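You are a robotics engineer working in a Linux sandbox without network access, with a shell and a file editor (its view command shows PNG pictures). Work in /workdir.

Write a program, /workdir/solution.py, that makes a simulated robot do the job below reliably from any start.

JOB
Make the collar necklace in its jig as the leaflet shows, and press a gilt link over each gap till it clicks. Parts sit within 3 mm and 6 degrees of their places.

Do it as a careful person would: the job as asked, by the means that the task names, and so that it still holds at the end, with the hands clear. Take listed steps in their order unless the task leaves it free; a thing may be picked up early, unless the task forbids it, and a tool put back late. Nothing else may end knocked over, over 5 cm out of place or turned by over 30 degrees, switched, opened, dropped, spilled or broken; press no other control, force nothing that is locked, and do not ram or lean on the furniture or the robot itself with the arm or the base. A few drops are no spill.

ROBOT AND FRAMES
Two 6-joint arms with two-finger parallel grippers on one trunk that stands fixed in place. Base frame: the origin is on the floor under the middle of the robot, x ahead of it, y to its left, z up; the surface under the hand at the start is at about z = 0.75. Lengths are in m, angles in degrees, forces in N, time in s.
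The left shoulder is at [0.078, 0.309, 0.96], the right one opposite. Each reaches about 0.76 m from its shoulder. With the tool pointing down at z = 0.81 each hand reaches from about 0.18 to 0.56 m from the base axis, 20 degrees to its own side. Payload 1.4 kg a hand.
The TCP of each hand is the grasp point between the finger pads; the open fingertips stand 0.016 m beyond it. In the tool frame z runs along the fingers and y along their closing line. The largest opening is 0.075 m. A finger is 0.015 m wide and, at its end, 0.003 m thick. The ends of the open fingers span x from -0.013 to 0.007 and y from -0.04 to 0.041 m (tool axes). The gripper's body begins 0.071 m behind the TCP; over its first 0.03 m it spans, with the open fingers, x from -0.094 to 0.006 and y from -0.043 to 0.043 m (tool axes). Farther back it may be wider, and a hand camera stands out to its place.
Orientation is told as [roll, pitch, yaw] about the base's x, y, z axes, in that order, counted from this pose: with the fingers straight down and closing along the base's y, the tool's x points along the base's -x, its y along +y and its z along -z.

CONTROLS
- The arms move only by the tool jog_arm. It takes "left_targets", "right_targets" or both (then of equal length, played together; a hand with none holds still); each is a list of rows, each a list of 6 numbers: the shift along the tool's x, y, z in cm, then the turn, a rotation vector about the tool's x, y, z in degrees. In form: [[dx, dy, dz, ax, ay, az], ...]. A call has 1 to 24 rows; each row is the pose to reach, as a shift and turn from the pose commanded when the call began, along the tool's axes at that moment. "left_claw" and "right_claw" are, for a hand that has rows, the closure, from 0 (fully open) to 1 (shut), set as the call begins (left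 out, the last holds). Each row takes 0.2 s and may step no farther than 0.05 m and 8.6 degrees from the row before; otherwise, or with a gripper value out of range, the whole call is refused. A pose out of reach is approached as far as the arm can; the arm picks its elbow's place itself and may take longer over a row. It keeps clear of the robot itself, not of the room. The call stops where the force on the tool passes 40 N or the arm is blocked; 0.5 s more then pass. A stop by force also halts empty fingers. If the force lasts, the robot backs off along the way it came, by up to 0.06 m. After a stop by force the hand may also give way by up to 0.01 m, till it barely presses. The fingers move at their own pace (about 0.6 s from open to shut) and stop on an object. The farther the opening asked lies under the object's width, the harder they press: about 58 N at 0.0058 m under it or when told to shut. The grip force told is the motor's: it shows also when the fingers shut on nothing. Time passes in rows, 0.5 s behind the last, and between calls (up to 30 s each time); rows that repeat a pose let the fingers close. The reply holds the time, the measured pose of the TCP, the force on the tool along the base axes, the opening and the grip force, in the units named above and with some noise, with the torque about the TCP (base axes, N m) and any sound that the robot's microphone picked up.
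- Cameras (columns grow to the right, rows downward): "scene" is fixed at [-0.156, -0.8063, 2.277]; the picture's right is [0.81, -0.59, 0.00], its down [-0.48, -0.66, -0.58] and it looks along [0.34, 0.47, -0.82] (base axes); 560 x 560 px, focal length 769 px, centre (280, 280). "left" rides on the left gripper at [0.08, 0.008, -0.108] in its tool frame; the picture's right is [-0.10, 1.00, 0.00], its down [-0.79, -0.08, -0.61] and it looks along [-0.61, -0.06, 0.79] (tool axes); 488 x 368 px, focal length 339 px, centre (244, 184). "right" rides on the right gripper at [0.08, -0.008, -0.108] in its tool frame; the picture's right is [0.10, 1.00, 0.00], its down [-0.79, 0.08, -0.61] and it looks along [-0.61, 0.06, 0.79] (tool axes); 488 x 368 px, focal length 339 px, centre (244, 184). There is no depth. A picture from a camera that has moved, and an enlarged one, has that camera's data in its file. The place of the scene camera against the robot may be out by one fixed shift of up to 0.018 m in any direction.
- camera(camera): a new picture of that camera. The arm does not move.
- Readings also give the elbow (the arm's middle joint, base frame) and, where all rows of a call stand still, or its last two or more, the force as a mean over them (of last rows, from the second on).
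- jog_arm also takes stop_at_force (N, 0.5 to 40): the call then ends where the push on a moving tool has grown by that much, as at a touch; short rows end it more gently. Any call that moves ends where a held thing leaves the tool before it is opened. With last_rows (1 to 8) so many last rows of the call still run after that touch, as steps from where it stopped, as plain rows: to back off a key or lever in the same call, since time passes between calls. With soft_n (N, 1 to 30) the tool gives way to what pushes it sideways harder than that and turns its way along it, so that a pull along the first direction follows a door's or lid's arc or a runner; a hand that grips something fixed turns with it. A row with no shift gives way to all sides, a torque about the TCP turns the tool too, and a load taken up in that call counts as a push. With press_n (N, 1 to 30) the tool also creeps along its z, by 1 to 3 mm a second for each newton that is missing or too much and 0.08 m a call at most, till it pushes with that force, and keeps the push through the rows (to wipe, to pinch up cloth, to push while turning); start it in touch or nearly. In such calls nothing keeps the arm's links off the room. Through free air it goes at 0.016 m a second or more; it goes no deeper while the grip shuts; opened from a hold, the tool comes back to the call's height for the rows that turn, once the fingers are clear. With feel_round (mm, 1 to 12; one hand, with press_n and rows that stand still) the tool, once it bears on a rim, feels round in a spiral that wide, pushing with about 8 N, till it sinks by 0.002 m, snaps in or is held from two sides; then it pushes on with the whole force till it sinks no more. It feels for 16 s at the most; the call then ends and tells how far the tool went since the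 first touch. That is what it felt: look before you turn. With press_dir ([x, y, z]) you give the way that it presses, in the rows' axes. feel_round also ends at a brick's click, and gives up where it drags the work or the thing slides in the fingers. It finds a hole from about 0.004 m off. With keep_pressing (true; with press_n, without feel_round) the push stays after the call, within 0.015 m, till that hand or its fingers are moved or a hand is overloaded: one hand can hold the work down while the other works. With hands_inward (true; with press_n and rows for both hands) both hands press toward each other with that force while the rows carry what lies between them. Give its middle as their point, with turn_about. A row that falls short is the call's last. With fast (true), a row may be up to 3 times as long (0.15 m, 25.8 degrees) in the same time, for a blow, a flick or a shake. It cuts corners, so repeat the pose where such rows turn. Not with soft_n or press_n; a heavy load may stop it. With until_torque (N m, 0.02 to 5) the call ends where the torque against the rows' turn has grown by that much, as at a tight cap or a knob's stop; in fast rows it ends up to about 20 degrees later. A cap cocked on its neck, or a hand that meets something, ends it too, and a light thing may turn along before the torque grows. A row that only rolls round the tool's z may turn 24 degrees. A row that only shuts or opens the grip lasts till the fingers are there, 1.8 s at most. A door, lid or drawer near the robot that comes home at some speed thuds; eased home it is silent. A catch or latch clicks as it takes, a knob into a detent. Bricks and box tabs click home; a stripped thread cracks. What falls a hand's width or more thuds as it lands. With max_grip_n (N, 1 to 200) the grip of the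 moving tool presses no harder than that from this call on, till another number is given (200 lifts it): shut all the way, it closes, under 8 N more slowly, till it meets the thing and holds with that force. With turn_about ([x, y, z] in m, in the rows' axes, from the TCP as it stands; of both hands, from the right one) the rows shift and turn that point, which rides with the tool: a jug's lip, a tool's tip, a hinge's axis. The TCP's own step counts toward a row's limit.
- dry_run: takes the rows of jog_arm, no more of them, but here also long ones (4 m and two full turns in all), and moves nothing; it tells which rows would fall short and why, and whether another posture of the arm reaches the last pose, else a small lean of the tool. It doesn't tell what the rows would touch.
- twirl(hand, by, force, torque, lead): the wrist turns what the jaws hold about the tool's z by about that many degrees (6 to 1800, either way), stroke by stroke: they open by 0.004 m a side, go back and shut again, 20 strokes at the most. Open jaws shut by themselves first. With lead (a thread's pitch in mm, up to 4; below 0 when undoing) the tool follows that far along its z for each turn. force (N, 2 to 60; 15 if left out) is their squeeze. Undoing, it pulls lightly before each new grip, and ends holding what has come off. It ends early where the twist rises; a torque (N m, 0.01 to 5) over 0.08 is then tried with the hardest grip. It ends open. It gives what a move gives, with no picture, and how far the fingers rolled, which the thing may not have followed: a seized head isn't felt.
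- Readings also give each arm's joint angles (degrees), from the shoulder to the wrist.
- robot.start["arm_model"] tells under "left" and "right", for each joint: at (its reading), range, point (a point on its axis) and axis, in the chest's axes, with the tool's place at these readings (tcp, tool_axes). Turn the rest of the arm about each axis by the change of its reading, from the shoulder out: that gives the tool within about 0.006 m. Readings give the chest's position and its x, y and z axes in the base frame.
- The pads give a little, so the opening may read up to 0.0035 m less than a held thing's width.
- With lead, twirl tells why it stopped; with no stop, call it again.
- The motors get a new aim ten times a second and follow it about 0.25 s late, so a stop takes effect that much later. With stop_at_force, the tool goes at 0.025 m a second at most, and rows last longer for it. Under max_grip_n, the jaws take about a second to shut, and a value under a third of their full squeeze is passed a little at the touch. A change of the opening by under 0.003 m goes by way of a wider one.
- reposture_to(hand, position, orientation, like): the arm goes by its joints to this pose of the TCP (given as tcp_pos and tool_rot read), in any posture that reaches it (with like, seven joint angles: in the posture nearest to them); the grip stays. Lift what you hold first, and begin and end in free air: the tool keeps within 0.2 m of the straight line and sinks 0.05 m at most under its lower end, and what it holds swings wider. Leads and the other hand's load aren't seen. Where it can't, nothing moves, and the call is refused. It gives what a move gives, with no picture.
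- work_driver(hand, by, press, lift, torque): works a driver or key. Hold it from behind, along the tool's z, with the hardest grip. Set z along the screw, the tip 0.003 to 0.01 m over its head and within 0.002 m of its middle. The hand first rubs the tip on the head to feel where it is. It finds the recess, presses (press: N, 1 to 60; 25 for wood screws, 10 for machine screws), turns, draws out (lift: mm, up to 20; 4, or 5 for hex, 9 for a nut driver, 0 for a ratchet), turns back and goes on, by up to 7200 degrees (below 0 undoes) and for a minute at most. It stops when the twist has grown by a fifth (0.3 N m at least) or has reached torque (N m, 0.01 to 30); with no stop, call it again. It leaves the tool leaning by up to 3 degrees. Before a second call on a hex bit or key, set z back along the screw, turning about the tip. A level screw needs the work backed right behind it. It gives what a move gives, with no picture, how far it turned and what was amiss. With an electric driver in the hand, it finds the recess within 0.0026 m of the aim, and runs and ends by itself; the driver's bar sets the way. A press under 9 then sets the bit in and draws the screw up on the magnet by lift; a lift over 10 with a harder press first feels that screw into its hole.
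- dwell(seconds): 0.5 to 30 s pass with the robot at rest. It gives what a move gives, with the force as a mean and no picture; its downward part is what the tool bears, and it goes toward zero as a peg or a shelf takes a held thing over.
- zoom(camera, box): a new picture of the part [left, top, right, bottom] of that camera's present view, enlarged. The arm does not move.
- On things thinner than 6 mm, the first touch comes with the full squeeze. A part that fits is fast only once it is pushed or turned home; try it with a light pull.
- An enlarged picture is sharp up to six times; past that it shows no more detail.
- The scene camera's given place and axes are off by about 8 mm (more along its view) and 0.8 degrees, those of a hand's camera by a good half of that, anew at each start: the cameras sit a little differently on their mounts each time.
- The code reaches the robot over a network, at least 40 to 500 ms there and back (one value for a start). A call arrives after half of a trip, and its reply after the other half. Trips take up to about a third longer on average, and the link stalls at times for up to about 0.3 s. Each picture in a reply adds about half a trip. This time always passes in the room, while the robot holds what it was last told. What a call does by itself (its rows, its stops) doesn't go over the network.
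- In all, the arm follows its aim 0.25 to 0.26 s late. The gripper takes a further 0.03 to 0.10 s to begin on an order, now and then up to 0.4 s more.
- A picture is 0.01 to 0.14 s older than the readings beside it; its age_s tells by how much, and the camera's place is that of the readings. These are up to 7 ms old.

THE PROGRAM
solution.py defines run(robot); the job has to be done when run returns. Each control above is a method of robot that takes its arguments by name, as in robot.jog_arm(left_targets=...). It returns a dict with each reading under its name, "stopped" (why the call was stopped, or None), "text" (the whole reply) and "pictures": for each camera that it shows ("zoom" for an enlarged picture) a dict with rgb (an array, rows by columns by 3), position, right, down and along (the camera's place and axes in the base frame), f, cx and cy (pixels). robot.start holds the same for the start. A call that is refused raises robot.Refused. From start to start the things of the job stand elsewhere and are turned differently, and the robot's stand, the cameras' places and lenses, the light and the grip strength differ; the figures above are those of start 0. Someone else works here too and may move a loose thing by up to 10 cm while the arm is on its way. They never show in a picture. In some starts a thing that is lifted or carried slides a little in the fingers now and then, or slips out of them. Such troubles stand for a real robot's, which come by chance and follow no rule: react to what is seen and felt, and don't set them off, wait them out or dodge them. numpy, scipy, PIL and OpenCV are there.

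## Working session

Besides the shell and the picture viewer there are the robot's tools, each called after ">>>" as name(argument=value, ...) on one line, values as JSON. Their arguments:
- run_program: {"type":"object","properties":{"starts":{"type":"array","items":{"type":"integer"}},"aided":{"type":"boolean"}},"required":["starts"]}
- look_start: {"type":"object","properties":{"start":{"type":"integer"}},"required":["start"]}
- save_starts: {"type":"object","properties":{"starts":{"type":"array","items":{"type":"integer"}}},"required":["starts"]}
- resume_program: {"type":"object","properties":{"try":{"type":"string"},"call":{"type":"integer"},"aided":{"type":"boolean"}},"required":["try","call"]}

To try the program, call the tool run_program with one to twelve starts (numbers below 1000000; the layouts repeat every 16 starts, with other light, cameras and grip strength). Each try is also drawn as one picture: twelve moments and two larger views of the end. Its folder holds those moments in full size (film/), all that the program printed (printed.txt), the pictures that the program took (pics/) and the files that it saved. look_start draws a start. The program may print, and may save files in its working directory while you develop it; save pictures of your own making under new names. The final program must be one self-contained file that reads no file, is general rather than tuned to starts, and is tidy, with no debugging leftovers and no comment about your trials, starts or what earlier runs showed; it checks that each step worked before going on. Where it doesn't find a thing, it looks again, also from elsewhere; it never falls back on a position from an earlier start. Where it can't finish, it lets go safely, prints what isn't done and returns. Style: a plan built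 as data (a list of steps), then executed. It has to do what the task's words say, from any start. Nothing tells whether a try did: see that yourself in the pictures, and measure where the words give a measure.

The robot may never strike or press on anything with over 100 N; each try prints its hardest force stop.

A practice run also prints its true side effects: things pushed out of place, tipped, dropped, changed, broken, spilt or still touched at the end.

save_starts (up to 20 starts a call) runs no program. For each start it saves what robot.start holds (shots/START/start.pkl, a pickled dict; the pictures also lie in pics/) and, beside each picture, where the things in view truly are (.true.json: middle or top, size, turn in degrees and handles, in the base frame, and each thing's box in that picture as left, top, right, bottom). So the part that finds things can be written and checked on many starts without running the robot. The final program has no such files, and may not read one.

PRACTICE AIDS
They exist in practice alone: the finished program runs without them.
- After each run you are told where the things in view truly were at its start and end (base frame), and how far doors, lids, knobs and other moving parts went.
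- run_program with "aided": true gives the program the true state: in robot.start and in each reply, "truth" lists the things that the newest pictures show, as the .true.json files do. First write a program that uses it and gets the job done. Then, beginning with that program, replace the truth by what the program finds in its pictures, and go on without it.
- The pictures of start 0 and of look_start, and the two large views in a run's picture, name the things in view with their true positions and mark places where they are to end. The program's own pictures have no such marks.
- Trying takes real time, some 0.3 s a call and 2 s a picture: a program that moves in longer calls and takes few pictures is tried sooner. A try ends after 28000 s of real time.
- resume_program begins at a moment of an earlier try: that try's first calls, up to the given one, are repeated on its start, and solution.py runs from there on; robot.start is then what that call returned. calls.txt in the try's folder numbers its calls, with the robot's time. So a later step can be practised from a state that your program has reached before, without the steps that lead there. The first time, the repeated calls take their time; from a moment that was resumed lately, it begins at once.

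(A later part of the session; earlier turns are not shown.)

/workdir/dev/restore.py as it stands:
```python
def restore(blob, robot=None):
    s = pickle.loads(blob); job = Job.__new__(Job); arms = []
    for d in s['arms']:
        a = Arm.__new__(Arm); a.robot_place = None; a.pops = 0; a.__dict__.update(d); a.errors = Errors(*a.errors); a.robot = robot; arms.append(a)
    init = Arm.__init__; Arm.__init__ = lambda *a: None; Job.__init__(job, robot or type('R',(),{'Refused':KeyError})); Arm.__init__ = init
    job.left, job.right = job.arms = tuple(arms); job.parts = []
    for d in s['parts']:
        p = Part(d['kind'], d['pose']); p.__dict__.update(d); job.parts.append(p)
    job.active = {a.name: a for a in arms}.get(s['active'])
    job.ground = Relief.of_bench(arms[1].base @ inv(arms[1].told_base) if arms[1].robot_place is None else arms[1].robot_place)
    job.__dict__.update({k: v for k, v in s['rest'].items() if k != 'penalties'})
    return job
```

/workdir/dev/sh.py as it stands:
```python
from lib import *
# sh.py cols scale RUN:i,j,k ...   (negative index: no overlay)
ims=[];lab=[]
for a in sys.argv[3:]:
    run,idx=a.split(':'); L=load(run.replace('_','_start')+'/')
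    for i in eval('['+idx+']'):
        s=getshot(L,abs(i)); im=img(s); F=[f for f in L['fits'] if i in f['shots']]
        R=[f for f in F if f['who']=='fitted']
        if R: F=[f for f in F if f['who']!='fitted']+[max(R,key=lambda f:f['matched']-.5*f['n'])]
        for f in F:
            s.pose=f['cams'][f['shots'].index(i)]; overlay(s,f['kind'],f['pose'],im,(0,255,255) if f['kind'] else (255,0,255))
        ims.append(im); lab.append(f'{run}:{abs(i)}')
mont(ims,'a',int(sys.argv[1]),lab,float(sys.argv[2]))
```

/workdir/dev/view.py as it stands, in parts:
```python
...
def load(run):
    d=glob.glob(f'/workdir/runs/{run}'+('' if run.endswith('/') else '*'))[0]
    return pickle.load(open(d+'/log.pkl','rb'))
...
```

View /workdir/pics/a.png

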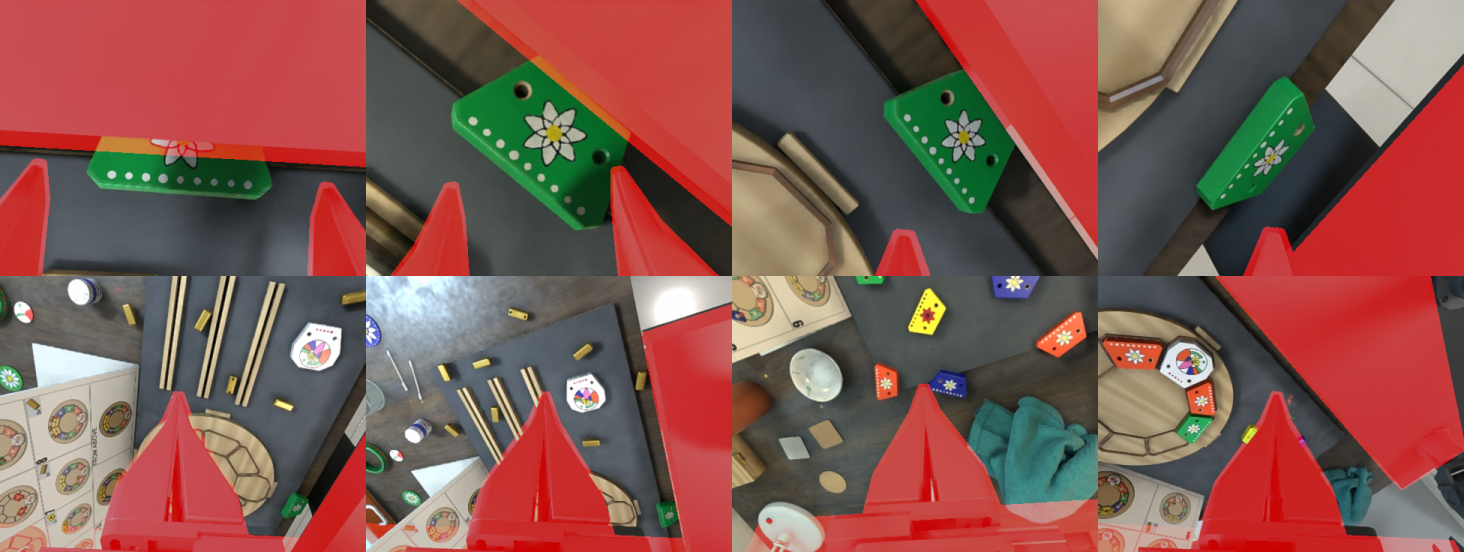

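>>> run_program(starts=[50,66,82,57,13,15,31,51,52,55,49,53], aided=true)

```text
start 50: the program ran to its end; ended at 1786 s after 850 calls; force stops 0; side effects: none; picture: runs/028_start50/film.png
truly, at the start (base frame, m): centre plaque middle [0.258, -0.36, 0.763], turned 1.0 degrees; painted plaque middle [0.447, 0.09, 0.763], turned 90.0 degrees; painted plaque middle [0.281, 0.178, 0.763], turned 157.0 degrees; painted plaque middle [0.392, 0.177, 0.763], turned -138.0 degrees; painted plaque middle [0.311, 0.09, 0.763], turned 90.0 degrees; painted plaque middle [0.394, 0.279, 0.762], turned -35.0 degrees; painted plaque middle [0.487, 0.247, 0.763], turned -112.0 degrees; gilt link middle [0.515, -0.355, 0.758], turned -46.0 degrees; gilt link middle [0.46, -0.459, 0.766], turned -75.0 degrees; gilt link middle [0.412, -0.367, 0.766], turned -90.0 degrees; gilt link middle [0.313, -0.499, 0.758], turned 124.0 degrees; gilt link middle [0.392, -0.454, 0.766], turned -162.0 degrees; gilt link middle [0.241, -0.424, 0.766], turned 41.0 degrees; gilt link middle [0.272, -0.273, 0.766], turned 10.0 degrees; gilt link middle [0.352, -0.284, 0.766], turned -110.0 degrees; necklace jig middle [0.361, -0.1, 0.765], turned -90.0 degrees
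truly, at the end (base frame, m): centre plaque middle [0.27, -0.099, 0.775], turned 90.0 degrees; painted plaque middle [0.301, -0.15, 0.775], turned 130.0 degrees; painted plaque middle [0.347, -0.022, 0.775], turned 10.0 degrees; painted plaque middle [0.401, -0.168, 0.775], turned -150.0 degrees; painted plaque middle [0.435, -0.127, 0.775], turned -109.0 degrees; painted plaque middle [0.435, -0.073, 0.775], turned -70.0 degrees; painted plaque middle [0.401, -0.031, 0.775], turned -30.0 degrees; painted plaque middle [0.348, -0.177, 0.775], turned 170.0 degrees; painted plaque middle [0.3, -0.048, 0.775], turned 50.0 degrees; gilt link middle [0.419, -0.051, 0.783], turned -30.0 degrees; gilt link middle [0.374, -0.174, 0.783], turned -150.0 degrees; gilt link middle [0.437, -0.1, 0.783], turned -70.0 degrees; gilt link middle [0.323, -0.165, 0.783], turned 169.0 degrees; gilt link middle [0.323, -0.033, 0.783], turned 50.0 degrees; gilt link middle [0.289, -0.074, 0.783], turned 90.0 degrees; gilt link middle [0.419, -0.149, 0.783], turned -110.0 degrees
lay yellow -20: the part does not sit in its place
join link -40: something keeps the fingers from the part
Done: nine plaques lie in their pockets and nine links have clicked.

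start 66: the program ran to its end; ended at 1576 s after 827 calls; force stops 0; side effects: none; picture: runs/028_start66/film.png
truly, at the start (base frame, m): centre plaque middle [0.258, -0.36, 0.763], turned 1.0 degrees; painted plaque middle [0.238, 0.262, 0.763], turned -155.0 degrees; painted plaque middle [0.447, 0.09, 0.763], turned 90.0 degrees; painted plaque middle [0.281, 0.178, 0.763], turned 157.0 degrees; painted plaque middle [0.392, 0.177, 0.763], turned -138.0 degrees; painted plaque middle [0.311, 0.09, 0.763], turned 90.0 degrees; painted plaque middle [0.394, 0.279, 0.762], turned -35.0 degrees; painted plaque middle [0.179, -0.075, 0.761], turned -91.0 degrees; painted plaque middle [0.487, 0.247, 0.763], turned -112.0 degrees; gilt link middle [0.515, -0.355, 0.758], turned -46.0 degrees; gilt link middle [0.46, -0.459, 0.766], turned -75.0 degrees; gilt link middle [0.412, -0.367, 0.766], turned -90.0 degrees; gilt link middle [0.313, -0.499, 0.758], turned 124.0 degrees; gilt link middle [0.392, -0.454, 0.766], turned -162.0 degrees; gilt link middle [0.241, -0.424, 0.766], turned 41.0 degrees; gilt link middle [0.272, -0.273, 0.766], turned 10.0 degrees
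truly, at the end (base frame, m): centre plaque middle [0.271, -0.1, 0.775], turned 90.0 degrees; painted plaque middle [0.301, -0.151, 0.775], turned 131.0 degrees; painted plaque middle [0.348, -0.022, 0.775], turned 10.0 degrees; painted plaque middle [0.401, -0.168, 0.775], turned -150.0 degrees; painted plaque middle [0.436, -0.073, 0.775], turned -70.0 degrees; painted plaque middle [0.401, -0.031, 0.775], turned -30.0 degrees; painted plaque middle [0.348, -0.178, 0.775], turned 170.0 degrees; painted plaque middle [0.301, -0.049, 0.775], turned 50.0 degrees; gilt link middle [0.324, -0.034, 0.783], turned 50.0 degrees; gilt link middle [0.437, -0.1, 0.783], turned -70.0 degrees; gilt link middle [0.324, -0.166, 0.783], turned 170.0 degrees; gilt link middle [0.29, -0.074, 0.783], turned -90.0 degrees; gilt link middle [0.42, -0.051, 0.783], turned 150.0 degrees; gilt link middle [0.375, -0.175, 0.783], turned 30.0 degrees; gilt link middle [0.29, -0.126, 0.783], turned -50.0 degrees; painted t-shirt middle [0.303, 0.439, 0.782], its own corners (two of the hem, then the upper outer ends) [[0.224, 0.435, 0.751], [0.296, 0.443, 0.751], [0.352, 0.341, 0.751], [0.248, 0.516, 0.751]], the middle of its top edge [0.387, 0.417, 0.755], 20% lying open
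lay green -100: the right arm was stopped on its way
join link -160: the part has slid too far in the fingers
Done: nine plaques lie in their pockets and nine links have clicked.

start 82: the program ran to its end; ended at 1682 s after 871 calls; force stops 0; side effects: none; picture: runs/028_start82/film.png
truly, at the start (base frame, m): centre plaque middle [0.258, -0.36, 0.763], turned 1.0 degrees; painted plaque middle [0.238, 0.262, 0.763], turned -155.0 degrees; painted plaque middle [0.447, 0.09, 0.763], turned 90.0 degrees; painted plaque middle [0.281, 0.178, 0.763], turned 157.0 degrees; painted plaque middle [0.392, 0.177, 0.763], turned -138.0 degrees; painted plaque middle [0.311, 0.09, 0.763], turned 90.0 degrees; painted plaque middle [0.394, 0.279, 0.762], turned -35.0 degrees; painted plaque middle [0.487, 0.247, 0.763], turned -112.0 degrees; gilt link middle [0.515, -0.355, 0.758], turned -46.0 degrees; gilt link middle [0.46, -0.459, 0.766], turned -75.0 degrees; gilt link middle [0.412, -0.367, 0.766], turned -90.0 degrees; gilt link middle [0.313, -0.499, 0.758], turned 124.0 degrees; gilt link middle [0.392, -0.454, 0.766], turned -162.0 degrees; gilt link middle [0.241, -0.424, 0.766], turned 41.0 degrees; gilt link middle [0.272, -0.273, 0.766], turned 10.0 degrees; gilt link middle [0.352, -0.284, 0.766], turned -110.0 degrees
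truly, at the end (base frame, m): centre plaque middle [0.272, -0.101, 0.775], turned 90.0 degrees; painted plaque middle [0.302, -0.151, 0.775], turned 130.0 degrees; painted plaque middle [0.349, -0.022, 0.775], turned 10.0 degrees; painted plaque middle [0.401, -0.169, 0.775], turned -150.0 degrees; painted plaque middle [0.436, -0.127, 0.775], turned -110.0 degrees; painted plaque middle [0.437, -0.073, 0.775], turned -70.0 degrees; painted plaque middle [0.402, -0.032, 0.775], turned -30.0 degrees; painted plaque middle [0.349, -0.178, 0.775], turned 170.0 degrees; painted plaque middle [0.302, -0.05, 0.775], turned 50.0 degrees; gilt link middle [0.42, -0.051, 0.783], turned -29.0 degrees; gilt link middle [0.291, -0.075, 0.783], turned -90.0 degrees; gilt link middle [0.42, -0.149, 0.783], turned -110.0 degrees; gilt link middle [0.324, -0.166, 0.783], turned 170.0 degrees; gilt link middle [0.324, -0.034, 0.783], turned 50.0 degrees; gilt link middle [0.438, -0.1, 0.783], turned 110.0 degrees; gilt link middle [0.375, -0.175, 0.783], turned 30.0 degrees
lay white 180: the part is no longer where it was
join link -160: the part has slid too far in the fingers
join link -160: the part does not sit in its place
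Done: nine plaques lie in their pockets and nine links have clicked.

start 57: the program ran to its end; ended at 1415 s after 741 calls; force stops 0; side effects: none; picture: runs/028_start57/film.png
truly, at the start (base frame, m): centre plaque middle [0.21, -0.346, 0.763], turned -91.0 degrees; painted plaque middle [0.28, 0.331, 0.761], turned -90.0 degrees; painted plaque middle [0.447, 0.14, 0.763], turned 90.0 degrees; painted plaque middle [0.367, 0.328, 0.762], turned -102.0 degrees; painted plaque middle [0.214, 0.284, 0.763], turned -148.0 degrees; painted plaque middle [0.187, 0.153, 0.763], turned -111.0 degrees; painted plaque middle [0.384, 0.167, 0.763], turned -60.0 degrees; painted plaque middle [0.243, 0.14, 0.763], turned 90.0 degrees; painted plaque middle [0.48, 0.334, 0.76], turned 171.0 degrees; gilt link middle [0.41, -0.238, 0.766], turned 101.0 degrees; gilt link middle [0.464, -0.411, 0.766], turned -177.0 degrees; gilt link middle [0.518, -0.384, 0.758], turned -129.0 degrees; gilt link middle [0.313, -0.437, 0.758], turned 81.0 degrees; gilt link middle [0.275, -0.218, 0.766], turned -80.0 degrees; gilt link middle [0.283, -0.386, 0.766], turned -71.0 degrees; gilt link middle [0.212, -0.184, 0.766], turned -90.0 degrees
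truly, at the end (base frame, m): centre plaque middle [0.271, -0.049, 0.775], turned 89.0 degrees; painted plaque middle [0.302, 0.002, 0.775], turned 50.0 degrees; painted plaque middle [0.348, 0.029, 0.775], turned 9.0 degrees; painted plaque middle [0.401, -0.118, 0.775], turned -151.0 degrees; painted plaque middle [0.435, -0.077, 0.775], turned -110.0 degrees; painted plaque middle [0.436, -0.023, 0.775], turned -71.0 degrees; painted plaque middle [0.401, 0.019, 0.775], turned -31.0 degrees; painted plaque middle [0.348, -0.127, 0.775], turned 169.0 degrees; painted plaque middle [0.301, -0.1, 0.775], turned 129.0 degrees; gilt link middle [0.324, 0.017, 0.783], turned -130.0 degrees; gilt link middle [0.375, 0.025, 0.783], turned 10.0 degrees; gilt link middle [0.291, -0.023, 0.783], turned -90.0 degrees; gilt link middle [0.42, -0.001, 0.783], turned 150.0 degrees; gilt link middle [0.419, -0.099, 0.783], turned -110.0 degrees; gilt link middle [0.437, -0.05, 0.783], turned -70.0 degrees; gilt link middle [0.323, -0.115, 0.783], turned -10.0 degrees
lay green -100: the part is no longer where it was
Done: nine plaques lie in their pockets and nine links have clicked.

start 13: the program ran to its end; ended at 1451 s after 709 calls; force stops 0; side effects: none; picture: runs/028_start13/film.png
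truly, at the start (base frame, m): centre plaque middle [0.317, -0.254, 0.763], turned 147.0 degrees; painted plaque middle [0.355, 0.373, 0.763], turned 84.0 degrees; painted plaque middle [0.538, 0.254, 0.763], turned 86.0 degrees; painted plaque middle [0.307, 0.256, 0.763], turned 15.0 degrees; painted plaque middle [0.429, 0.39, 0.76], turned -164.0 degrees; painted plaque middle [0.411, 0.19, 0.763], turned 90.0 degrees; painted plaque middle [0.479, 0.29, 0.763], turned 90.0 degrees; painted plaque middle [0.384, 0.291, 0.763], turned -88.0 degrees; painted plaque middle [0.512, 0.38, 0.761], turned -141.0 degrees; gilt link middle [0.537, -0.425, 0.756], turned 19.0 degrees; gilt link middle [0.626, -0.223, 0.758], turned 119.0 degrees; gilt link middle [0.638, -0.341, 0.758], turned -51.0 degrees; gilt link middle [0.266, -0.083, 0.758], turned 37.0 degrees; gilt link middle [0.344, -0.329, 0.766], turned -11.0 degrees; gilt link middle [0.499, -0.191, 0.768], turned 152.0 degrees; gilt link middle [0.306, -0.168, 0.766], turned -126.0 degrees
truly, at the end (base frame, m): centre plaque middle [0.371, 0.002, 0.775], turned 89.0 degrees; painted plaque middle [0.402, 0.052, 0.775], turned 50.0 degrees; painted plaque middle [0.447, -0.076, 0.775], turned 169.0 degrees; painted plaque middle [0.501, -0.068, 0.775], turned -151.0 degrees; painted plaque middle [0.536, -0.027, 0.775], turned -111.0 degrees; painted plaque middle [0.536, 0.027, 0.775], turned -70.0 degrees; painted plaque middle [0.502, 0.069, 0.775], turned -31.0 degrees; painted plaque middle [0.449, 0.079, 0.775], turned 9.0 degrees; painted plaque middle [0.401, -0.049, 0.775], turned 129.0 degrees; gilt link middle [0.423, -0.064, 0.783], turned 169.0 degrees; gilt link middle [0.474, -0.074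, 0.783], turned -151.0 degrees; gilt link middle [0.52, 0.049, 0.783], turned -31.0 degrees; gilt link middle [0.39, -0.024, 0.783], turned -50.0 degrees; gilt link middle [0.391, 0.028, 0.783], turned -91.0 degrees; gilt link middle [0.52, -0.049, 0.783], turned 70.0 degrees; gilt link middle [0.538, 0.0, 0.783], turned -70.0 degrees
Done: nine plaques lie in their pockets and nine links have clicked.

start 15: the program ran to its end; ended at 1713 s after 771 calls; force stops 0; side effects: none; picture: runs/028_start15/film.png
truly, at the start (base frame, m): centre plaque middle [0.336, -0.299, 0.763], turned 56.0 degrees; painted plaque middle [0.374, 0.313, 0.763], turned 128.0 degrees; painted plaque middle [0.547, 0.14, 0.763], turned 90.0 degrees; painted plaque middle [0.476, 0.313, 0.763], turned -5.0 degrees; painted plaque middle [0.472, 0.241, 0.763], turned 97.0 degrees; painted plaque middle [0.411, 0.14, 0.763], turned 90.0 degrees; painted plaque middle [0.316, 0.23, 0.763], turned -82.0 degrees; painted plaque middle [0.29, 0.098, 0.763], turned 98.0 degrees; painted plaque middle [0.547, 0.24, 0.763], turned 90.0 degrees; gilt link middle [0.617, -0.388, 0.758], turned 140.0 degrees; gilt link middle [0.612, -0.278, 0.758], turned 169.0 degrees; gilt link middle [0.54, -0.457, 0.758], turned 78.0 degrees; gilt link middle [0.401, -0.271, 0.764], turned 44.0 degrees; gilt link middle [0.476, -0.388, 0.766], turned 169.0 degrees; gilt link middle [0.424, -0.402, 0.766], turned 157.0 degrees; gilt link middle [0.292, 0.025, 0.766], turned 90.0 degrees
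truly, at the end (base frame, m): centre plaque middle [0.371, -0.049, 0.775], turned 90.0 degrees; painted plaque middle [0.402, 0.001, 0.775], turned 49.0 degrees; painted plaque middle [0.448, -0.127, 0.775], turned 169.0 degrees; painted plaque middle [0.502, 0.019, 0.775], turned -30.0 degrees; painted plaque middle [0.536, -0.023, 0.775], turned -70.0 degrees; painted plaque middle [0.536, -0.077, 0.775], turned -110.0 degrees; painted plaque middle [0.501, -0.118, 0.775], turned -150.0 degrees; painted plaque middle [0.449, 0.028, 0.775], turned 10.0 degrees; painted plaque middle [0.401, -0.1, 0.775], turned 131.0 degrees; gilt link middle [0.476, 0.025, 0.783], turned -171.0 degrees; gilt link middle [0.538, -0.05, 0.783], turned 109.0 degrees; gilt link middle [0.475, -0.124, 0.783], turned 30.0 degrees; gilt link middle [0.424, -0.115, 0.783], turned -10.0 degrees; gilt link middle [0.425, 0.016, 0.783], turned -131.0 degrees; gilt link middle [0.39, -0.075, 0.783], turned 129.0 degrees; gilt link middle [0.521, -0.001, 0.783], turned 150.0 degrees
Done: nine plaques lie in their pockets and nine links have clicked.

start 31: the program ran to its end; ended at 1606 s after 719 calls; force stops 0; side effects: none; picture: runs/028_start31/film.png
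truly, at the start (base frame, m): centre plaque middle [0.336, -0.299, 0.763], turned 56.0 degrees; painted plaque middle [0.374, 0.313, 0.763], turned 128.0 degrees; painted plaque middle [0.547, 0.14, 0.763], turned 90.0 degrees; painted plaque middle [0.476, 0.313, 0.763], turned -5.0 degrees; painted plaque middle [0.472, 0.241, 0.763], turned 97.0 degrees; painted plaque middle [0.411, 0.14, 0.763], turned 90.0 degrees; painted plaque middle [0.316, 0.23, 0.763], turned -82.0 degrees; painted plaque middle [0.29, 0.098, 0.763], turned 98.0 degrees; painted plaque middle [0.547, 0.24, 0.763], turned 90.0 degrees; gilt link middle [0.617, -0.388, 0.758], turned 140.0 degrees; gilt link middle [0.612, -0.278, 0.758], turned 169.0 degrees; gilt link middle [0.54, -0.457, 0.758], turned 78.0 degrees; gilt link middle [0.401, -0.271, 0.764], turned 44.0 degrees; gilt link middle [0.476, -0.388, 0.766], turned 169.0 degrees; gilt link middle [0.424, -0.402, 0.766], turned 157.0 degrees; gilt link middle [0.292, 0.025, 0.766], turned 90.0 degrees
truly, at the end (base frame, m): centre plaque middle [0.371, -0.049, 0.775], turned 90.0 degrees; painted plaque middle [0.401, 0.002, 0.775], turned 50.0 degrees; painted plaque middle [0.448, -0.127, 0.775], turned 169.0 degrees; painted plaque middle [0.501, 0.019, 0.775], turned -30.0 degrees; painted plaque middle [0.536, -0.022, 0.775], turned -70.0 degrees; painted plaque middle [0.536, -0.076, 0.775], turned -110.0 degrees; painted plaque middle [0.501, -0.118, 0.775], turned -150.0 degrees; painted plaque middle [0.448, 0.029, 0.775], turned 10.0 degrees; painted plaque middle [0.401, -0.1, 0.775], turned 130.0 degrees; gilt link middle [0.475, 0.026, 0.783], turned -170.0 degrees; gilt link middle [0.52, 0.0, 0.783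], turned 150.0 degrees; gilt link middle [0.424, -0.115, 0.783], turned -10.0 degrees; gilt link middle [0.475, -0.124, 0.783], turned 30.0 degrees; gilt link middle [0.424, 0.017, 0.783], turned -130.0 degrees; gilt link middle [0.39, -0.075, 0.783], turned -50.0 degrees; gilt link middle [0.538, -0.049, 0.783], turned -70.0 degrees
Done: nine plaques lie in their pockets and nine links have clicked.

start 51: the program ran to its end; ended at 3765 s after 1700 calls; force stops 0; side effects: collar link on the floor; picture: runs/028_start51/film.png
truly, at the start (base frame, m): centre plaque middle [0.466, -0.39, 0.76], turned 156.0 degrees; painted plaque middle [0.383, 0.381, 0.761], turned -73.0 degrees; painted plaque middle [0.612, 0.203, 0.763], turned -90.0 degrees; painted plaque middle [0.405, 0.282, 0.763], turned 42.0 degrees; painted plaque middle [0.331, 0.214, 0.762], turned -87.0 degrees; painted plaque middle [0.417, 0.192, 0.763], turned 21.0 degrees; painted plaque middle [0.535, 0.21, 0.763], turned 152.0 degrees; painted plaque middle [0.476, 0.3, 0.763], turned -104.0 degrees; painted plaque middle [0.588, 0.292, 0.763], turned 94.0 degrees; gilt link middle [0.601, -0.18, 0.768], turned -70.0 degrees; gilt link middle [0.693, -0.214, 0.758], turned 50.0 degrees; gilt link middle [0.692, -0.338, 0.758], turned -160.0 degrees; gilt link middle [0.491, -0.246, 0.768], turned 54.0 degrees; gilt link middle [0.519, -0.18, 0.766], turned 58.0 degrees; gilt link middle [0.431, -0.163, 0.766], turned -13.0 degrees; gilt link middle [0.391, -0.317, 0.766], turned 34.0 degrees
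truly, at the end (base frame, m): painted plaque middle [0.451, 0.052, 0.775], turned 50.0 degrees; painted plaque middle [0.551, 0.069, 0.775], turned -30.0 degrees; painted plaque middle [0.586, 0.027, 0.775], turned -71.0 degrees; painted plaque middle [0.498, 0.079, 0.775], turned 9.0 degrees; painted plaque middle [0.45, -0.049, 0.775], turned 130.0 degrees; gilt link middle [0.525, 0.075, 0.783], turned 10.0 degrees; gilt link middle [0.57, 0.049, 0.783], turned 150.0 degrees; gilt link middle [0.474, 0.067, 0.783], turned 49.0 degrees; gilt link middle [0.587, 0.0, 0.783], turned -71.0 degrees; necklace jig middle [0.511, 0.001, 0.765], turned -90.0 degrees; black project board middle [0.491, 0.0, 0.758], turned -90.0 degrees; painted t-shirt middle [0.453, 0.539, 0.782], its own corners (two of the hem, then the upper outer ends) [[0.374, 0.535, 0.751], [0.446, 0.543, 0.751], [0.502, 0.441, 0.751], [0.398, 0.616, 0.751]], the middle of its top edge [0.537, 0.517, 0.755], 20% lying open; polishing cloth middle [0.471, -0.655, 0.768], its own corners [[0.403, -0.58, 0.755], [0.384, -0.663, 0.756], [0.552, -0.677, 0.751], [0.512, -0.557, 0.751]], 24% lying open; necklace leaflet middle [0.74, 0.03, 0.874], turned -90.0 degrees; mixing dish middle [0.74, 0.3, 0.763], turned -60.0 degrees
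join link -160: no such part was found within reach
join link -160: no such part was found within reach
join link -160: no such part was found within reach
join link -160: no such part was found within reach
join link -160: no such part was found within reach
"solution.py", line 971, in sweep
    if not self.play([*postures, postures[-1]], opening):
           ~~~~~~~~~^^^^^^^^^^^^^^^^^^^^^^^^^^^^^^^^^^^^
  File "solution.py", line 941, in play
    reply = self.robot.jog_arm(**{self.name + '_targets': rows.tolist()}, **options)
  File "solution.py", line 1868, in call
    assert len(LOG['calls']) < CAP
           ^^^^^^^^^^^^^^^^^^^^^^^
AssertionError

start 52: the program ran to its end; ended at 1866 s after 829 calls; force stops 0; side effects: none; picture: runs/028_start52/film.png
truly, at the start (base frame, m): centre plaque middle [0.305, -0.32, 0.763], turned -106.0 degrees; painted plaque middle [0.359, 0.278, 0.762], turned 89.0 degrees; painted plaque middle [0.547, 0.09, 0.763], turned 90.0 degrees; painted plaque middle [0.291, 0.08, 0.763], turned -6.0 degrees; painted plaque middle [0.479, 0.09, 0.763], turned 90.0 degrees; painted plaque middle [0.298, 0.166, 0.763], turned 173.0 degrees; painted plaque middle [0.392, 0.177, 0.763], turned -27.0 degrees; painted plaque middle [0.48, 0.276, 0.762], turned -37.0 degrees; painted plaque middle [0.547, 0.19, 0.763], turned 90.0 degrees; gilt link middle [0.634, -0.31, 0.758], turned 34.0 degrees; gilt link middle [0.629, -0.445, 0.758], turned 7.0 degrees; gilt link middle [0.496, -0.502, 0.758], turned 104.0 degrees; gilt link middle [0.311, -0.408, 0.766], turned 170.0 degrees; gilt link middle [0.37, -0.418, 0.766], turned -153.0 degrees; gilt link middle [0.434, -0.499, 0.758], turned -75.0 degrees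; gilt link middle [0.305, -0.147, 0.766], turned 2.0 degrees
truly, at the end (base frame, m): centre plaque middle [0.371, -0.099, 0.775], turned 90.0 degrees; painted plaque middle [0.401, -0.048, 0.775], turned 49.0 degrees; painted plaque middle [0.447, -0.177, 0.775], turned 170.0 degrees; painted plaque middle [0.501, -0.168, 0.775], turned -150.0 degrees; painted plaque middle [0.536, -0.072, 0.775], turned -71.0 degrees; painted plaque middle [0.535, -0.127, 0.775], turned -110.0 degrees; painted plaque middle [0.502, -0.031, 0.775], turned -31.0 degrees; painted plaque middle [0.448, -0.021, 0.775], turned 9.0 degrees; painted plaque middle [0.401, -0.149, 0.775], turned 129.0 degrees; gilt link middle [0.39, -0.125, 0.783], turned -50.0 degrees; gilt link middle [0.519, -0.148, 0.783], turned -109.0 degrees; gilt link middle [0.474, -0.174, 0.783], turned 30.0 degrees; gilt link middle [0.52, -0.051, 0.783], turned 150.0 degrees; gilt link middle [0.475, -0.024, 0.783], turned 10.0 degrees; gilt link middle [0.423, -0.164, 0.783], turned 170.0 degrees; gilt link middle [0.39, -0.073, 0.783], turned -90.0 degrees
Done: nine plaques lie in their pockets and nine links have clicked.

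start 55: the program ran to its end; ended at 2194 s after 924 calls; force stops 0; side effects: none; picture: runs/028_start55/film.png
truly, at the start (base frame, m): centre plaque middle [0.356, -0.286, 0.763], turned -98.0 degrees; painted plaque middle [0.441, 0.221, 0.763], turned -9.0 degrees; painted plaque middle [0.597, 0.14, 0.763], turned 90.0 degrees; painted plaque middle [0.362, 0.306, 0.763], turned -105.0 degrees; painted plaque middle [0.488, 0.135, 0.763], turned -38.0 degrees; painted plaque middle [0.436, 0.336, 0.761], turned 32.0 degrees; painted plaque middle [0.52, 0.324, 0.762], turned 175.0 degrees; painted plaque middle [0.393, 0.14, 0.763], turned 90.0 degrees; painted plaque middle [0.573, 0.271, 0.763], turned 1.0 degrees; gilt link middle [0.699, -0.396, 0.761], turned 139.0 degrees; gilt link middle [0.611, -0.208, 0.768], turned -123.0 degrees; gilt link middle [0.676, -0.286, 0.756], turned -74.0 degrees; gilt link middle [0.348, -0.192, 0.766], turned -22.0 degrees; gilt link middle [0.438, -0.301, 0.766], turned 45.0 degrees; gilt link middle [0.509, -0.434, 0.758], turned 164.0 degrees; gilt link middle [0.387, -0.398, 0.766], turned -134.0 degrees
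truly, at the end (base frame, m): centre plaque middle [0.42, -0.05, 0.775], turned 90.0 degrees; painted plaque middle [0.451, 0.001, 0.775], turned 50.0 degrees; painted plaque middle [0.497, -0.128, 0.775], turned 169.0 degrees; painted plaque middle [0.55, -0.119, 0.775], turned -150.0 degrees; painted plaque middle [0.585, -0.024, 0.775], turned -70.0 degrees; painted plaque middle [0.585, -0.078, 0.775], turned -111.0 degrees; painted plaque middle [0.551, 0.018, 0.775], turned -31.0 degrees; painted plaque middle [0.498, 0.028, 0.775], turned 9.0 degrees; painted plaque middle [0.451, -0.101, 0.775], turned 130.0 degrees; gilt link middle [0.569, -0.1, 0.783], turned -110.0 degrees; gilt link middle [0.587, -0.051, 0.783], turned -71.0 degrees; gilt link middle [0.524, -0.126, 0.783], turned 31.0 degrees; gilt link middle [0.439, -0.024, 0.783], turned -91.0 degrees; gilt link middle [0.44, -0.076, 0.783], turned -50.0 degrees; gilt link middle [0.569, -0.002, 0.783], turned 150.0 degrees; gilt link middle [0.474, 0.016, 0.783], turned 49.0 degrees
lay yellow -20: the part is no longer where it was
join link -40: the part is no longer where it was
Done: nine plaques lie in their pockets and nine links have clicked.

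start 49: the program ran to its end; ended at 1994 s after 930 calls; force stops 0; side effects: none; picture: runs/028_start49/film.png
truly, at the start (base frame, m): centre plaque middle [0.318, -0.339, 0.763], turned -166.0 degrees; painted plaque middle [0.417, 0.316, 0.763], turned -105.0 degrees; painted plaque middle [0.566, 0.312, 0.763], turned -22.0 degrees; painted plaque middle [0.294, 0.162, 0.763], turned 38.0 degrees; painted plaque middle [0.507, 0.136, 0.763], turned 103.0 degrees; painted plaque middle [0.305, 0.273, 0.763], turned -160.0 degrees; painted plaque middle [0.405, 0.124, 0.763], turned -42.0 degrees; painted plaque middle [0.29, 0.086, 0.763], turned -82.0 degrees; painted plaque middle [0.521, 0.221, 0.763], turned 125.0 degrees; gilt link middle [0.582, -0.282, 0.766], turned 8.0 degrees; gilt link middle [0.568, -0.406, 0.766], turned 20.0 degrees; gilt link middle [0.516, -0.28, 0.764], turned -155.0 degrees; gilt link middle [0.45, -0.333, 0.766], turned 126.0 degrees; gilt link middle [0.295, -0.259, 0.766], turned -37.0 degrees; gilt link middle [0.52, -0.429, 0.761], turned 56.0 degrees; gilt link middle [0.4, -0.267, 0.764], turned 99.0 degrees
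truly, at the end (base frame, m): centre plaque middle [0.371, -0.049, 0.775], turned 90.0 degrees; painted plaque middle [0.402, 0.002, 0.775], turned 49.0 degrees; painted plaque middle [0.448, -0.127, 0.775], turned 170.0 degrees; painted plaque middle [0.501, -0.118, 0.775], turned -150.0 degrees; painted plaque middle [0.536, -0.077, 0.775], turned -110.0 degrees; painted plaque middle [0.536, -0.023, 0.775], turned -71.0 degrees; painted plaque middle [0.502, 0.019, 0.775], turned -31.0 degrees; painted plaque middle [0.449, 0.029, 0.775], turned 10.0 degrees; painted plaque middle [0.401, -0.099, 0.775], turned 130.0 degrees; gilt link middle [0.538, -0.05, 0.783], turned 110.0 degrees; gilt link middle [0.52, -0.001, 0.783], turned 150.0 degrees; gilt link middle [0.52, -0.099, 0.783], turned -110.0 degrees; gilt link middle [0.476, 0.026, 0.783], turned -170.0 degrees; gilt link middle [0.424, 0.017, 0.783], turned 51.0 degrees; gilt link middle [0.39, -0.075, 0.783], turned 130.0 degrees; gilt link middle [0.475, -0.124, 0.783], turned 30.0 degrees
Done: nine plaques lie in their pockets and nine links have clicked.

start 53: the program ran to its end; ended at 1688 s after 868 calls; force stops 0; side effects: none; picture: runs/028_start53/film.png
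truly, at the start (base frame, m): centre plaque middle [0.37, -0.277, 0.763], turned -36.0 degrees; painted plaque middle [0.535, 0.335, 0.763], turned 63.0 degrees; painted plaque middle [0.601, 0.16, 0.763], turned 179.0 degrees; painted plaque middle [0.356, 0.319, 0.763], turned 11.0 degrees; painted plaque middle [0.433, 0.372, 0.763], turned 85.0 degrees; painted plaque middle [0.463, 0.223, 0.763], turned -109.0 degrees; painted plaque middle [0.561, 0.251, 0.763], turned 180.0 degrees; painted plaque middle [0.355, 0.241, 0.763], turned 52.0 degrees; painted plaque middle [0.624, 0.34, 0.763], turned 93.0 degrees; gilt link middle [0.597, -0.358, 0.766], turned 77.0 degrees; gilt link middle [0.671, -0.216, 0.764], turned 109.0 degrees; gilt link middle [0.674, -0.299, 0.758], turned 117.0 degrees; gilt link middle [0.35, -0.088, 0.766], turned 79.0 degrees; gilt link middle [0.487, -0.179, 0.768], turned -39.0 degrees; gilt link middle [0.537, -0.345, 0.764], turned -140.0 degrees; gilt link middle [0.425, -0.351, 0.766], turned -180.0 degrees
truly, at the end (base frame, m): centre plaque middle [0.422, 0.001, 0.775], turned 90.0 degrees; painted plaque middle [0.452, 0.052, 0.775], turned 49.0 degrees; painted plaque middle [0.498, -0.077, 0.775], turned 170.0 degrees; painted plaque middle [0.552, 0.068, 0.775], turned -30.0 degrees; painted plaque middle [0.587, 0.027, 0.775], turned -71.0 degrees; painted plaque middle [0.586, -0.027, 0.775], turned -110.0 degrees; painted plaque middle [0.551, -0.068, 0.775], turned -151.0 degrees; painted plaque middle [0.499, 0.078, 0.775], turned 9.0 degrees; painted plaque middle [0.451, -0.05, 0.775], turned 129.0 degrees; gilt link middle [0.571, 0.049, 0.783], turned 149.0 degrees; gilt link middle [0.525, -0.074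, 0.783], turned 29.0 degrees; gilt link middle [0.474, -0.065, 0.783], turned -11.0 degrees; gilt link middle [0.441, 0.027, 0.783], turned 90.0 degrees; gilt link middle [0.57, -0.049, 0.783], turned 70.0 degrees; gilt link middle [0.441, -0.025, 0.783], turned -51.0 degrees; gilt link middle [0.588, 0.0, 0.783], turned 109.0 degrees
lay red -140: the left arm was stopped on its way
lay blue 60: the part is no longer where it was
join link 80: the part is no longer where it was
Done: nine plaques lie in their pockets and nine links have clicked.
```

```bash
cd /workdir; f=runs/028_start51/notes.txt; grep -n "thud\|REPLY" $f | grep -v snap | cut -c1-200 | head; grep -n "examine link\|spots link\|STEP surv" $f | head -32 | cut -c1-180; python3 - <<'E'
import sys; sys.path.insert(0,'/workdir/dev')
from lib import *
L=load('028_start51/'); last=None
for i,(n,k,r) in enumerate(L['calls'][:700]):
    t=[(t['centre'],t['tilt']) for t in r.get('truth') or [] if 'link' in t['name'] and t['centre'][0]<.38]
    if t and t!=last: print(i,n,t); last=t
    if t: seen=i
print('last seen',seen)
E
```

```text
110:[356/127] REPLY None ['heard: thud'] [-0.2, 0.9, -0.8]
5:[70/30] STEP survey None None cpu 15
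20:[122/55] spots link [[43, -121, -317], [36, -79, -163], [34, 90, -177], [31, 4, -181], [27, 176, -209], [24, -25, -247], [21, 36, -331], [14, 168, -331]]
21:[126/57] examine link [-122. -318. 768.] share 0.96/124 at [-122. -317.7 771.7] tilt 0 err [-2. -0.7 1.7] yaw 0.1 truetilt 0
22:[130/59] examine link [ -26. -248. 768.] share 0.95/129 at [ -19.8 -247. 772.1] tilt 10 err [-0.5 -1.1 0.1] yaw -1.2 truetilt 12
23:[134/61] examine link [ 36. -332. 768.] share 0.88/123 at [ 38.8 -338.6 771.4] tilt 0 err [ 58.8 -92.6 -0.6] yaw 65.2 truetilt 12
24:[138/63] examine link [ 4. -182. 768.] share 1.00/127 at [ 8.2 -180.5 763.7] tilt 180 err [ 0.2 -0.5 1.7] yaw -0.6 truetilt 180
25:[142/65] examine link [ 90. -178. 768.] share 0.98/121 at [ 90.7 -180.3 773.5] tilt 0 err [ 0.7 -0.3 1.5] yaw 0.1 truetilt 0
26:[146/67] examine link [ 176. -210. 768.] share 0.88/137 at [ 183.4 -214.1 764.3] tilt 0 err [ 1.4 -0.1 2.3] yaw 0.1 truetilt 0
27:[150/69] examine link [ 168. -332. 768.] share 0.98/135 at [ 183.7 -338.1 763.7] tilt 0 err [ 2.7 -0.1 1.7] yaw -0.4 truetilt 0
28:[154/71] examine link [ -80. -164. 768.] share 0.96/127 at [ -81.1 -164.1 770. ] tilt 0 err [-1.1 -1.1 0. ] yaw 0.1 truetilt 0
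29:[170/78] spots link [[8, 78, -171]]
30:[174/80] examine link [ 78. -172. 768.] share 0.00/0 at [ 90.6 -180.9 773.4] tilt 12 err [ 0.6 -0.1 1.5] yaw 5.6 truetilt 0
31:[189/87] spots link []
32:[204/94] spots link []
212:[532/168] STEP survey None None cpu 127
213:[547/175] spots link [[28, 82, -45], [26, 56, 36], [16, 82, 54]]
214:[551/177] examine link [ 82. -46. 768.] share 0.76/66 at [ 67.5 -48.3 777.8] tilt 21 err [-21.5 132.7 6.1] yaw 49.0 truetilt 0
215:[555/179] examine link [ 56. 36. 768.] share 0.78/57 at [ 63.8 41.8 775.7] tilt 24 err [-27.3 223.1 4.1] yaw -52.0 truetilt 0
216:[559/181] examine link [ 82. 54. 768.] share 0.89/31 at [ 71.3 47.6 772.1] tilt 22 err [-18.9 229.1 0.4] yaw -49.7 truetilt 0
217:[574/188] spots link [[41, 60, -25], [27, 58, 32], [13, 82, 52]]
218:[578/190] examine link [ 60. -26. 768.] share 0.64/17 at [ 63.3 -18. 772.9] tilt 90 err [-22.9 160.6 4.9] yaw -40.1 truetilt 0
219:[582/192] examine link [ 63. -18. 773.] share 0.88/29 at [ 61.1 -19.8 772.7] tilt 90 err [-25.1 158.8 4.7] yaw -40.0 truetilt 0
220:[586/194] examine link [ 58. 32. 768.] share 0.61/60 at [ 61.2 28.7 778.5] tilt 15 err [-28. 209.4 6.6] yaw 18.3 truetilt 0
221:[592/196] examine link [ 61. 29. 778.] share 0.77/52 at [ 60.6 30.6 775.4] tilt 21 err [-30.8 210.5 3.7] yaw 20.4 truetilt 0
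222:[596/198] examine link [ 82. 52. 768.] share 0.68/80 at [ 69.2 48.9 777.3] tilt 23 err [-19.8 227.7 5.7] yaw -52.5 truetilt 0
223:[600/200] examine link [ 69. 49. 777.] share 0.66/61 at [ 61.5 29.2 778.4] tilt 10 err [-28. 209.6 6.5] yaw 19.3 truetilt 0
224:[615/207] spots link [[28, 82, -45], [26, 56, 34], [16, 82, 54]]
225:[619/209] examine link [ 82. -46. 768.] share 0.64/80 at [ 68. -48.9 777. ] tilt 15 err [-21.3 131.9 5.1] yaw 49.3 truetilt 0
226:[624/211] examine link [ 68. -49. 777.] share 0.80/54 at [ 60.2 -29.3 774.4] tilt 68 err [-26.3 149.5 4.9] yaw -31.4 truetilt 0
227:[628/213] examine link [ 56. 34. 768.] share 0.84/48 at [ 64.1 42.1 775.1] tilt 25 err [-27. 223.4 3.5] yaw -52.2 truetilt 0
228:[632/215] examine link [ 82. 54. 768.] share 0.89/36 at [ 70.9 47.7 773.7] tilt 12 err [-19.2 228.5 1.8] yaw -50.1 truetilt 0
229:[647/222] spots link [[42, 58, -27], [27, 58, 32]]Traceback (most recent call last):
  File "<stdin>", line 8, in <module>
NameError: name 'seen' is not defined
```

```bash
cd /workdir; f=runs/028_start51/notes.txt; sed -n 98,116p $f | cut -c1-200; grep "examine link" runs/021_start35/notes.txt | head -9 | cut -c1-120; grep "spots link" runs/021_start35/notes.txt | head -3; cd dev; python3 sh.py 4 .8 028_51:30,31,32,33,34,73,74,75
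```

```text
[333/122] down [-0.1 0.3 -1.3 0.1 0.1 -0. ]
[334/122] push [-0. -1.1 -1.1 -0.6 0.2 0.1]
[341/124] jig [ 1.1 0.5 -0.1 -0. 0. -0.1] 83 114
[341/124] jig [ 1. -0.7 -0.1 -0.1 0. -0.4] 404 469
[341/124] SEAT [-0.2 -0.1 0. 0.9 -0.3 0.3] share 0.99/231 at [-13.9 77.4 775.4] tilt 1 err [-0.9 0.4 0.4] yaw 0.2 truetilt 0
[341/124] STEP lay green -100 cpu 83
[341/124] MOVE green -100 from [102. 203. 764.] up 1.00 cost 9.8 left g316 w59+14 p-40>-40 via [-135. -110. 763.] up 1.00
[344/125] hover [-1. 0.1 -0.5 0.1 -0.1 0.2] share 0.95/177 at [100.9 203.4 763.1] tilt 0 err [-0.1 0.4 0.1] yaw -0.1 truetilt 0
[347/125] at grasp [-0.5 0.1 -0.2 -0. -0.1 -0.1]
[348/125] gripped 58.5 [-1.2 -0.4 -1.4 -0.1 0.2 -0.3]
[350/126] hold [ 0.4 -0.3 -0.4 0.2 0.6 0.2] share 0.75/155 at [100.1 203.3 792.3] tilt 1 err [0.1 0.3 0.3] yaw -0.3 truetilt 0
[352/127] hold [ 0.3 -0.1 0. 0.1 -0.1 0. ] share 0.61/157 at [-135.1 -109.1 798.1] tilt 0 err [-0.1 -3.1 -0.9] yaw -0.3 truetilt 0
[356/127] REPLY None ['heard: thud'] [-0.2, 0.9, -0.8]
[363/129] examine green [-135. -110. 763.] share 1.00/341 at [-135.8 -109.8 762.8] tilt 0 err [-0.8 -0.8 -0.2] yaw -0.2 truetilt 0
[363/129] MOVE green -100 from [-136. -110. 763.] up 1.00 cost 0.7 right g35 w34+14 p-20>-20 final
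[366/130] hover [ 2.2 -0.7 -1.9 -0.1 -0.1 0.2] share 1.00/122 at [-133.6 -110.5 760.9] tilt 0 err [ 1.4 -1.5 -2.1] yaw 0.0 truetilt 0
[368/130] at grasp [-1.1 -0.2 -0.2 0. 0.1 -0.2]
[369/130] gripped 33.0 [-2.2 -0.5 -0.6 -0. 0.3 -0.1]
[371/131] hold [ 0.4 0.2 -0.2 -0.4 0. -0.5] share 0.95/103 at [-133.5 -112.4 791.5] tilt 0 err [ 1.5 -1.4 -1.5] yaw 0.6 truetilt 0
[124/55] examine link [ 38. -338. 768.] share 0.98/134 at [ 38.8 -338.4 770.4] tilt 166 err [ 58. -92.9 6.3] yaw 26.9 tr
[128/57] examine link [ -26. -250. 768.] share 0.97/132 at [ -19.8 -246.4 772.1] tilt 12 err [-0.6 -0.5 0.2] yaw -1.2 tr
[132/59] examine link [ 6. -184. 768.] share 1.00/129 at [ 8.1 -179.9 763. ] tilt 180 err [0.1 0.1 1. ] yaw -0.5 truetil
[136/61] examine link [ 90. -180. 768.] share 0.98/118 at [ 90.6 -180. 771.7] tilt 0 err [ 0.6 0. -0.3] yaw -0.0 truetil
[140/63] examine link [ 168. -224. 768.] share 0.98/136 at [ 183. -214.2 763.1] tilt 0 err [ 1. -0.2 1.1] yaw -0.0 truet
[144/65] examine link [ 166. -342. 768.] share 0.97/135 at [ 182.9 -337.9 762.8] tilt 0 err [1.9 0.1 0.8] yaw -0.3 truet
[148/67] examine link [-122. -318. 768.] share 0.92/129 at [-121.2 -317.3 769.8] tilt 0 err [-1.2 -0.3 -0.2] yaw -0.1 tr
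[152/69] examine link [ -80. -162. 768.] share 0.93/129 at [ -81.3 -164.1 770.2] tilt 0 err [-1.3 -1.1 0.2] yaw -0.0 tru
[156/71] examine link [-180. -106. 768.] share 0.98/127 at [-184.1 -106.3 761.9] tilt 0 err [-104.1 56.7 -8.1] yaw -55.0
[120/53] spots link [[44, -121, -317], [39, -79, -161], [37, -179, -105], [31, 6, -183], [29, 38, -337], [26, 90, -179], [26, -25, -249], [24, 168, -223], [20, 166, -341]]
```

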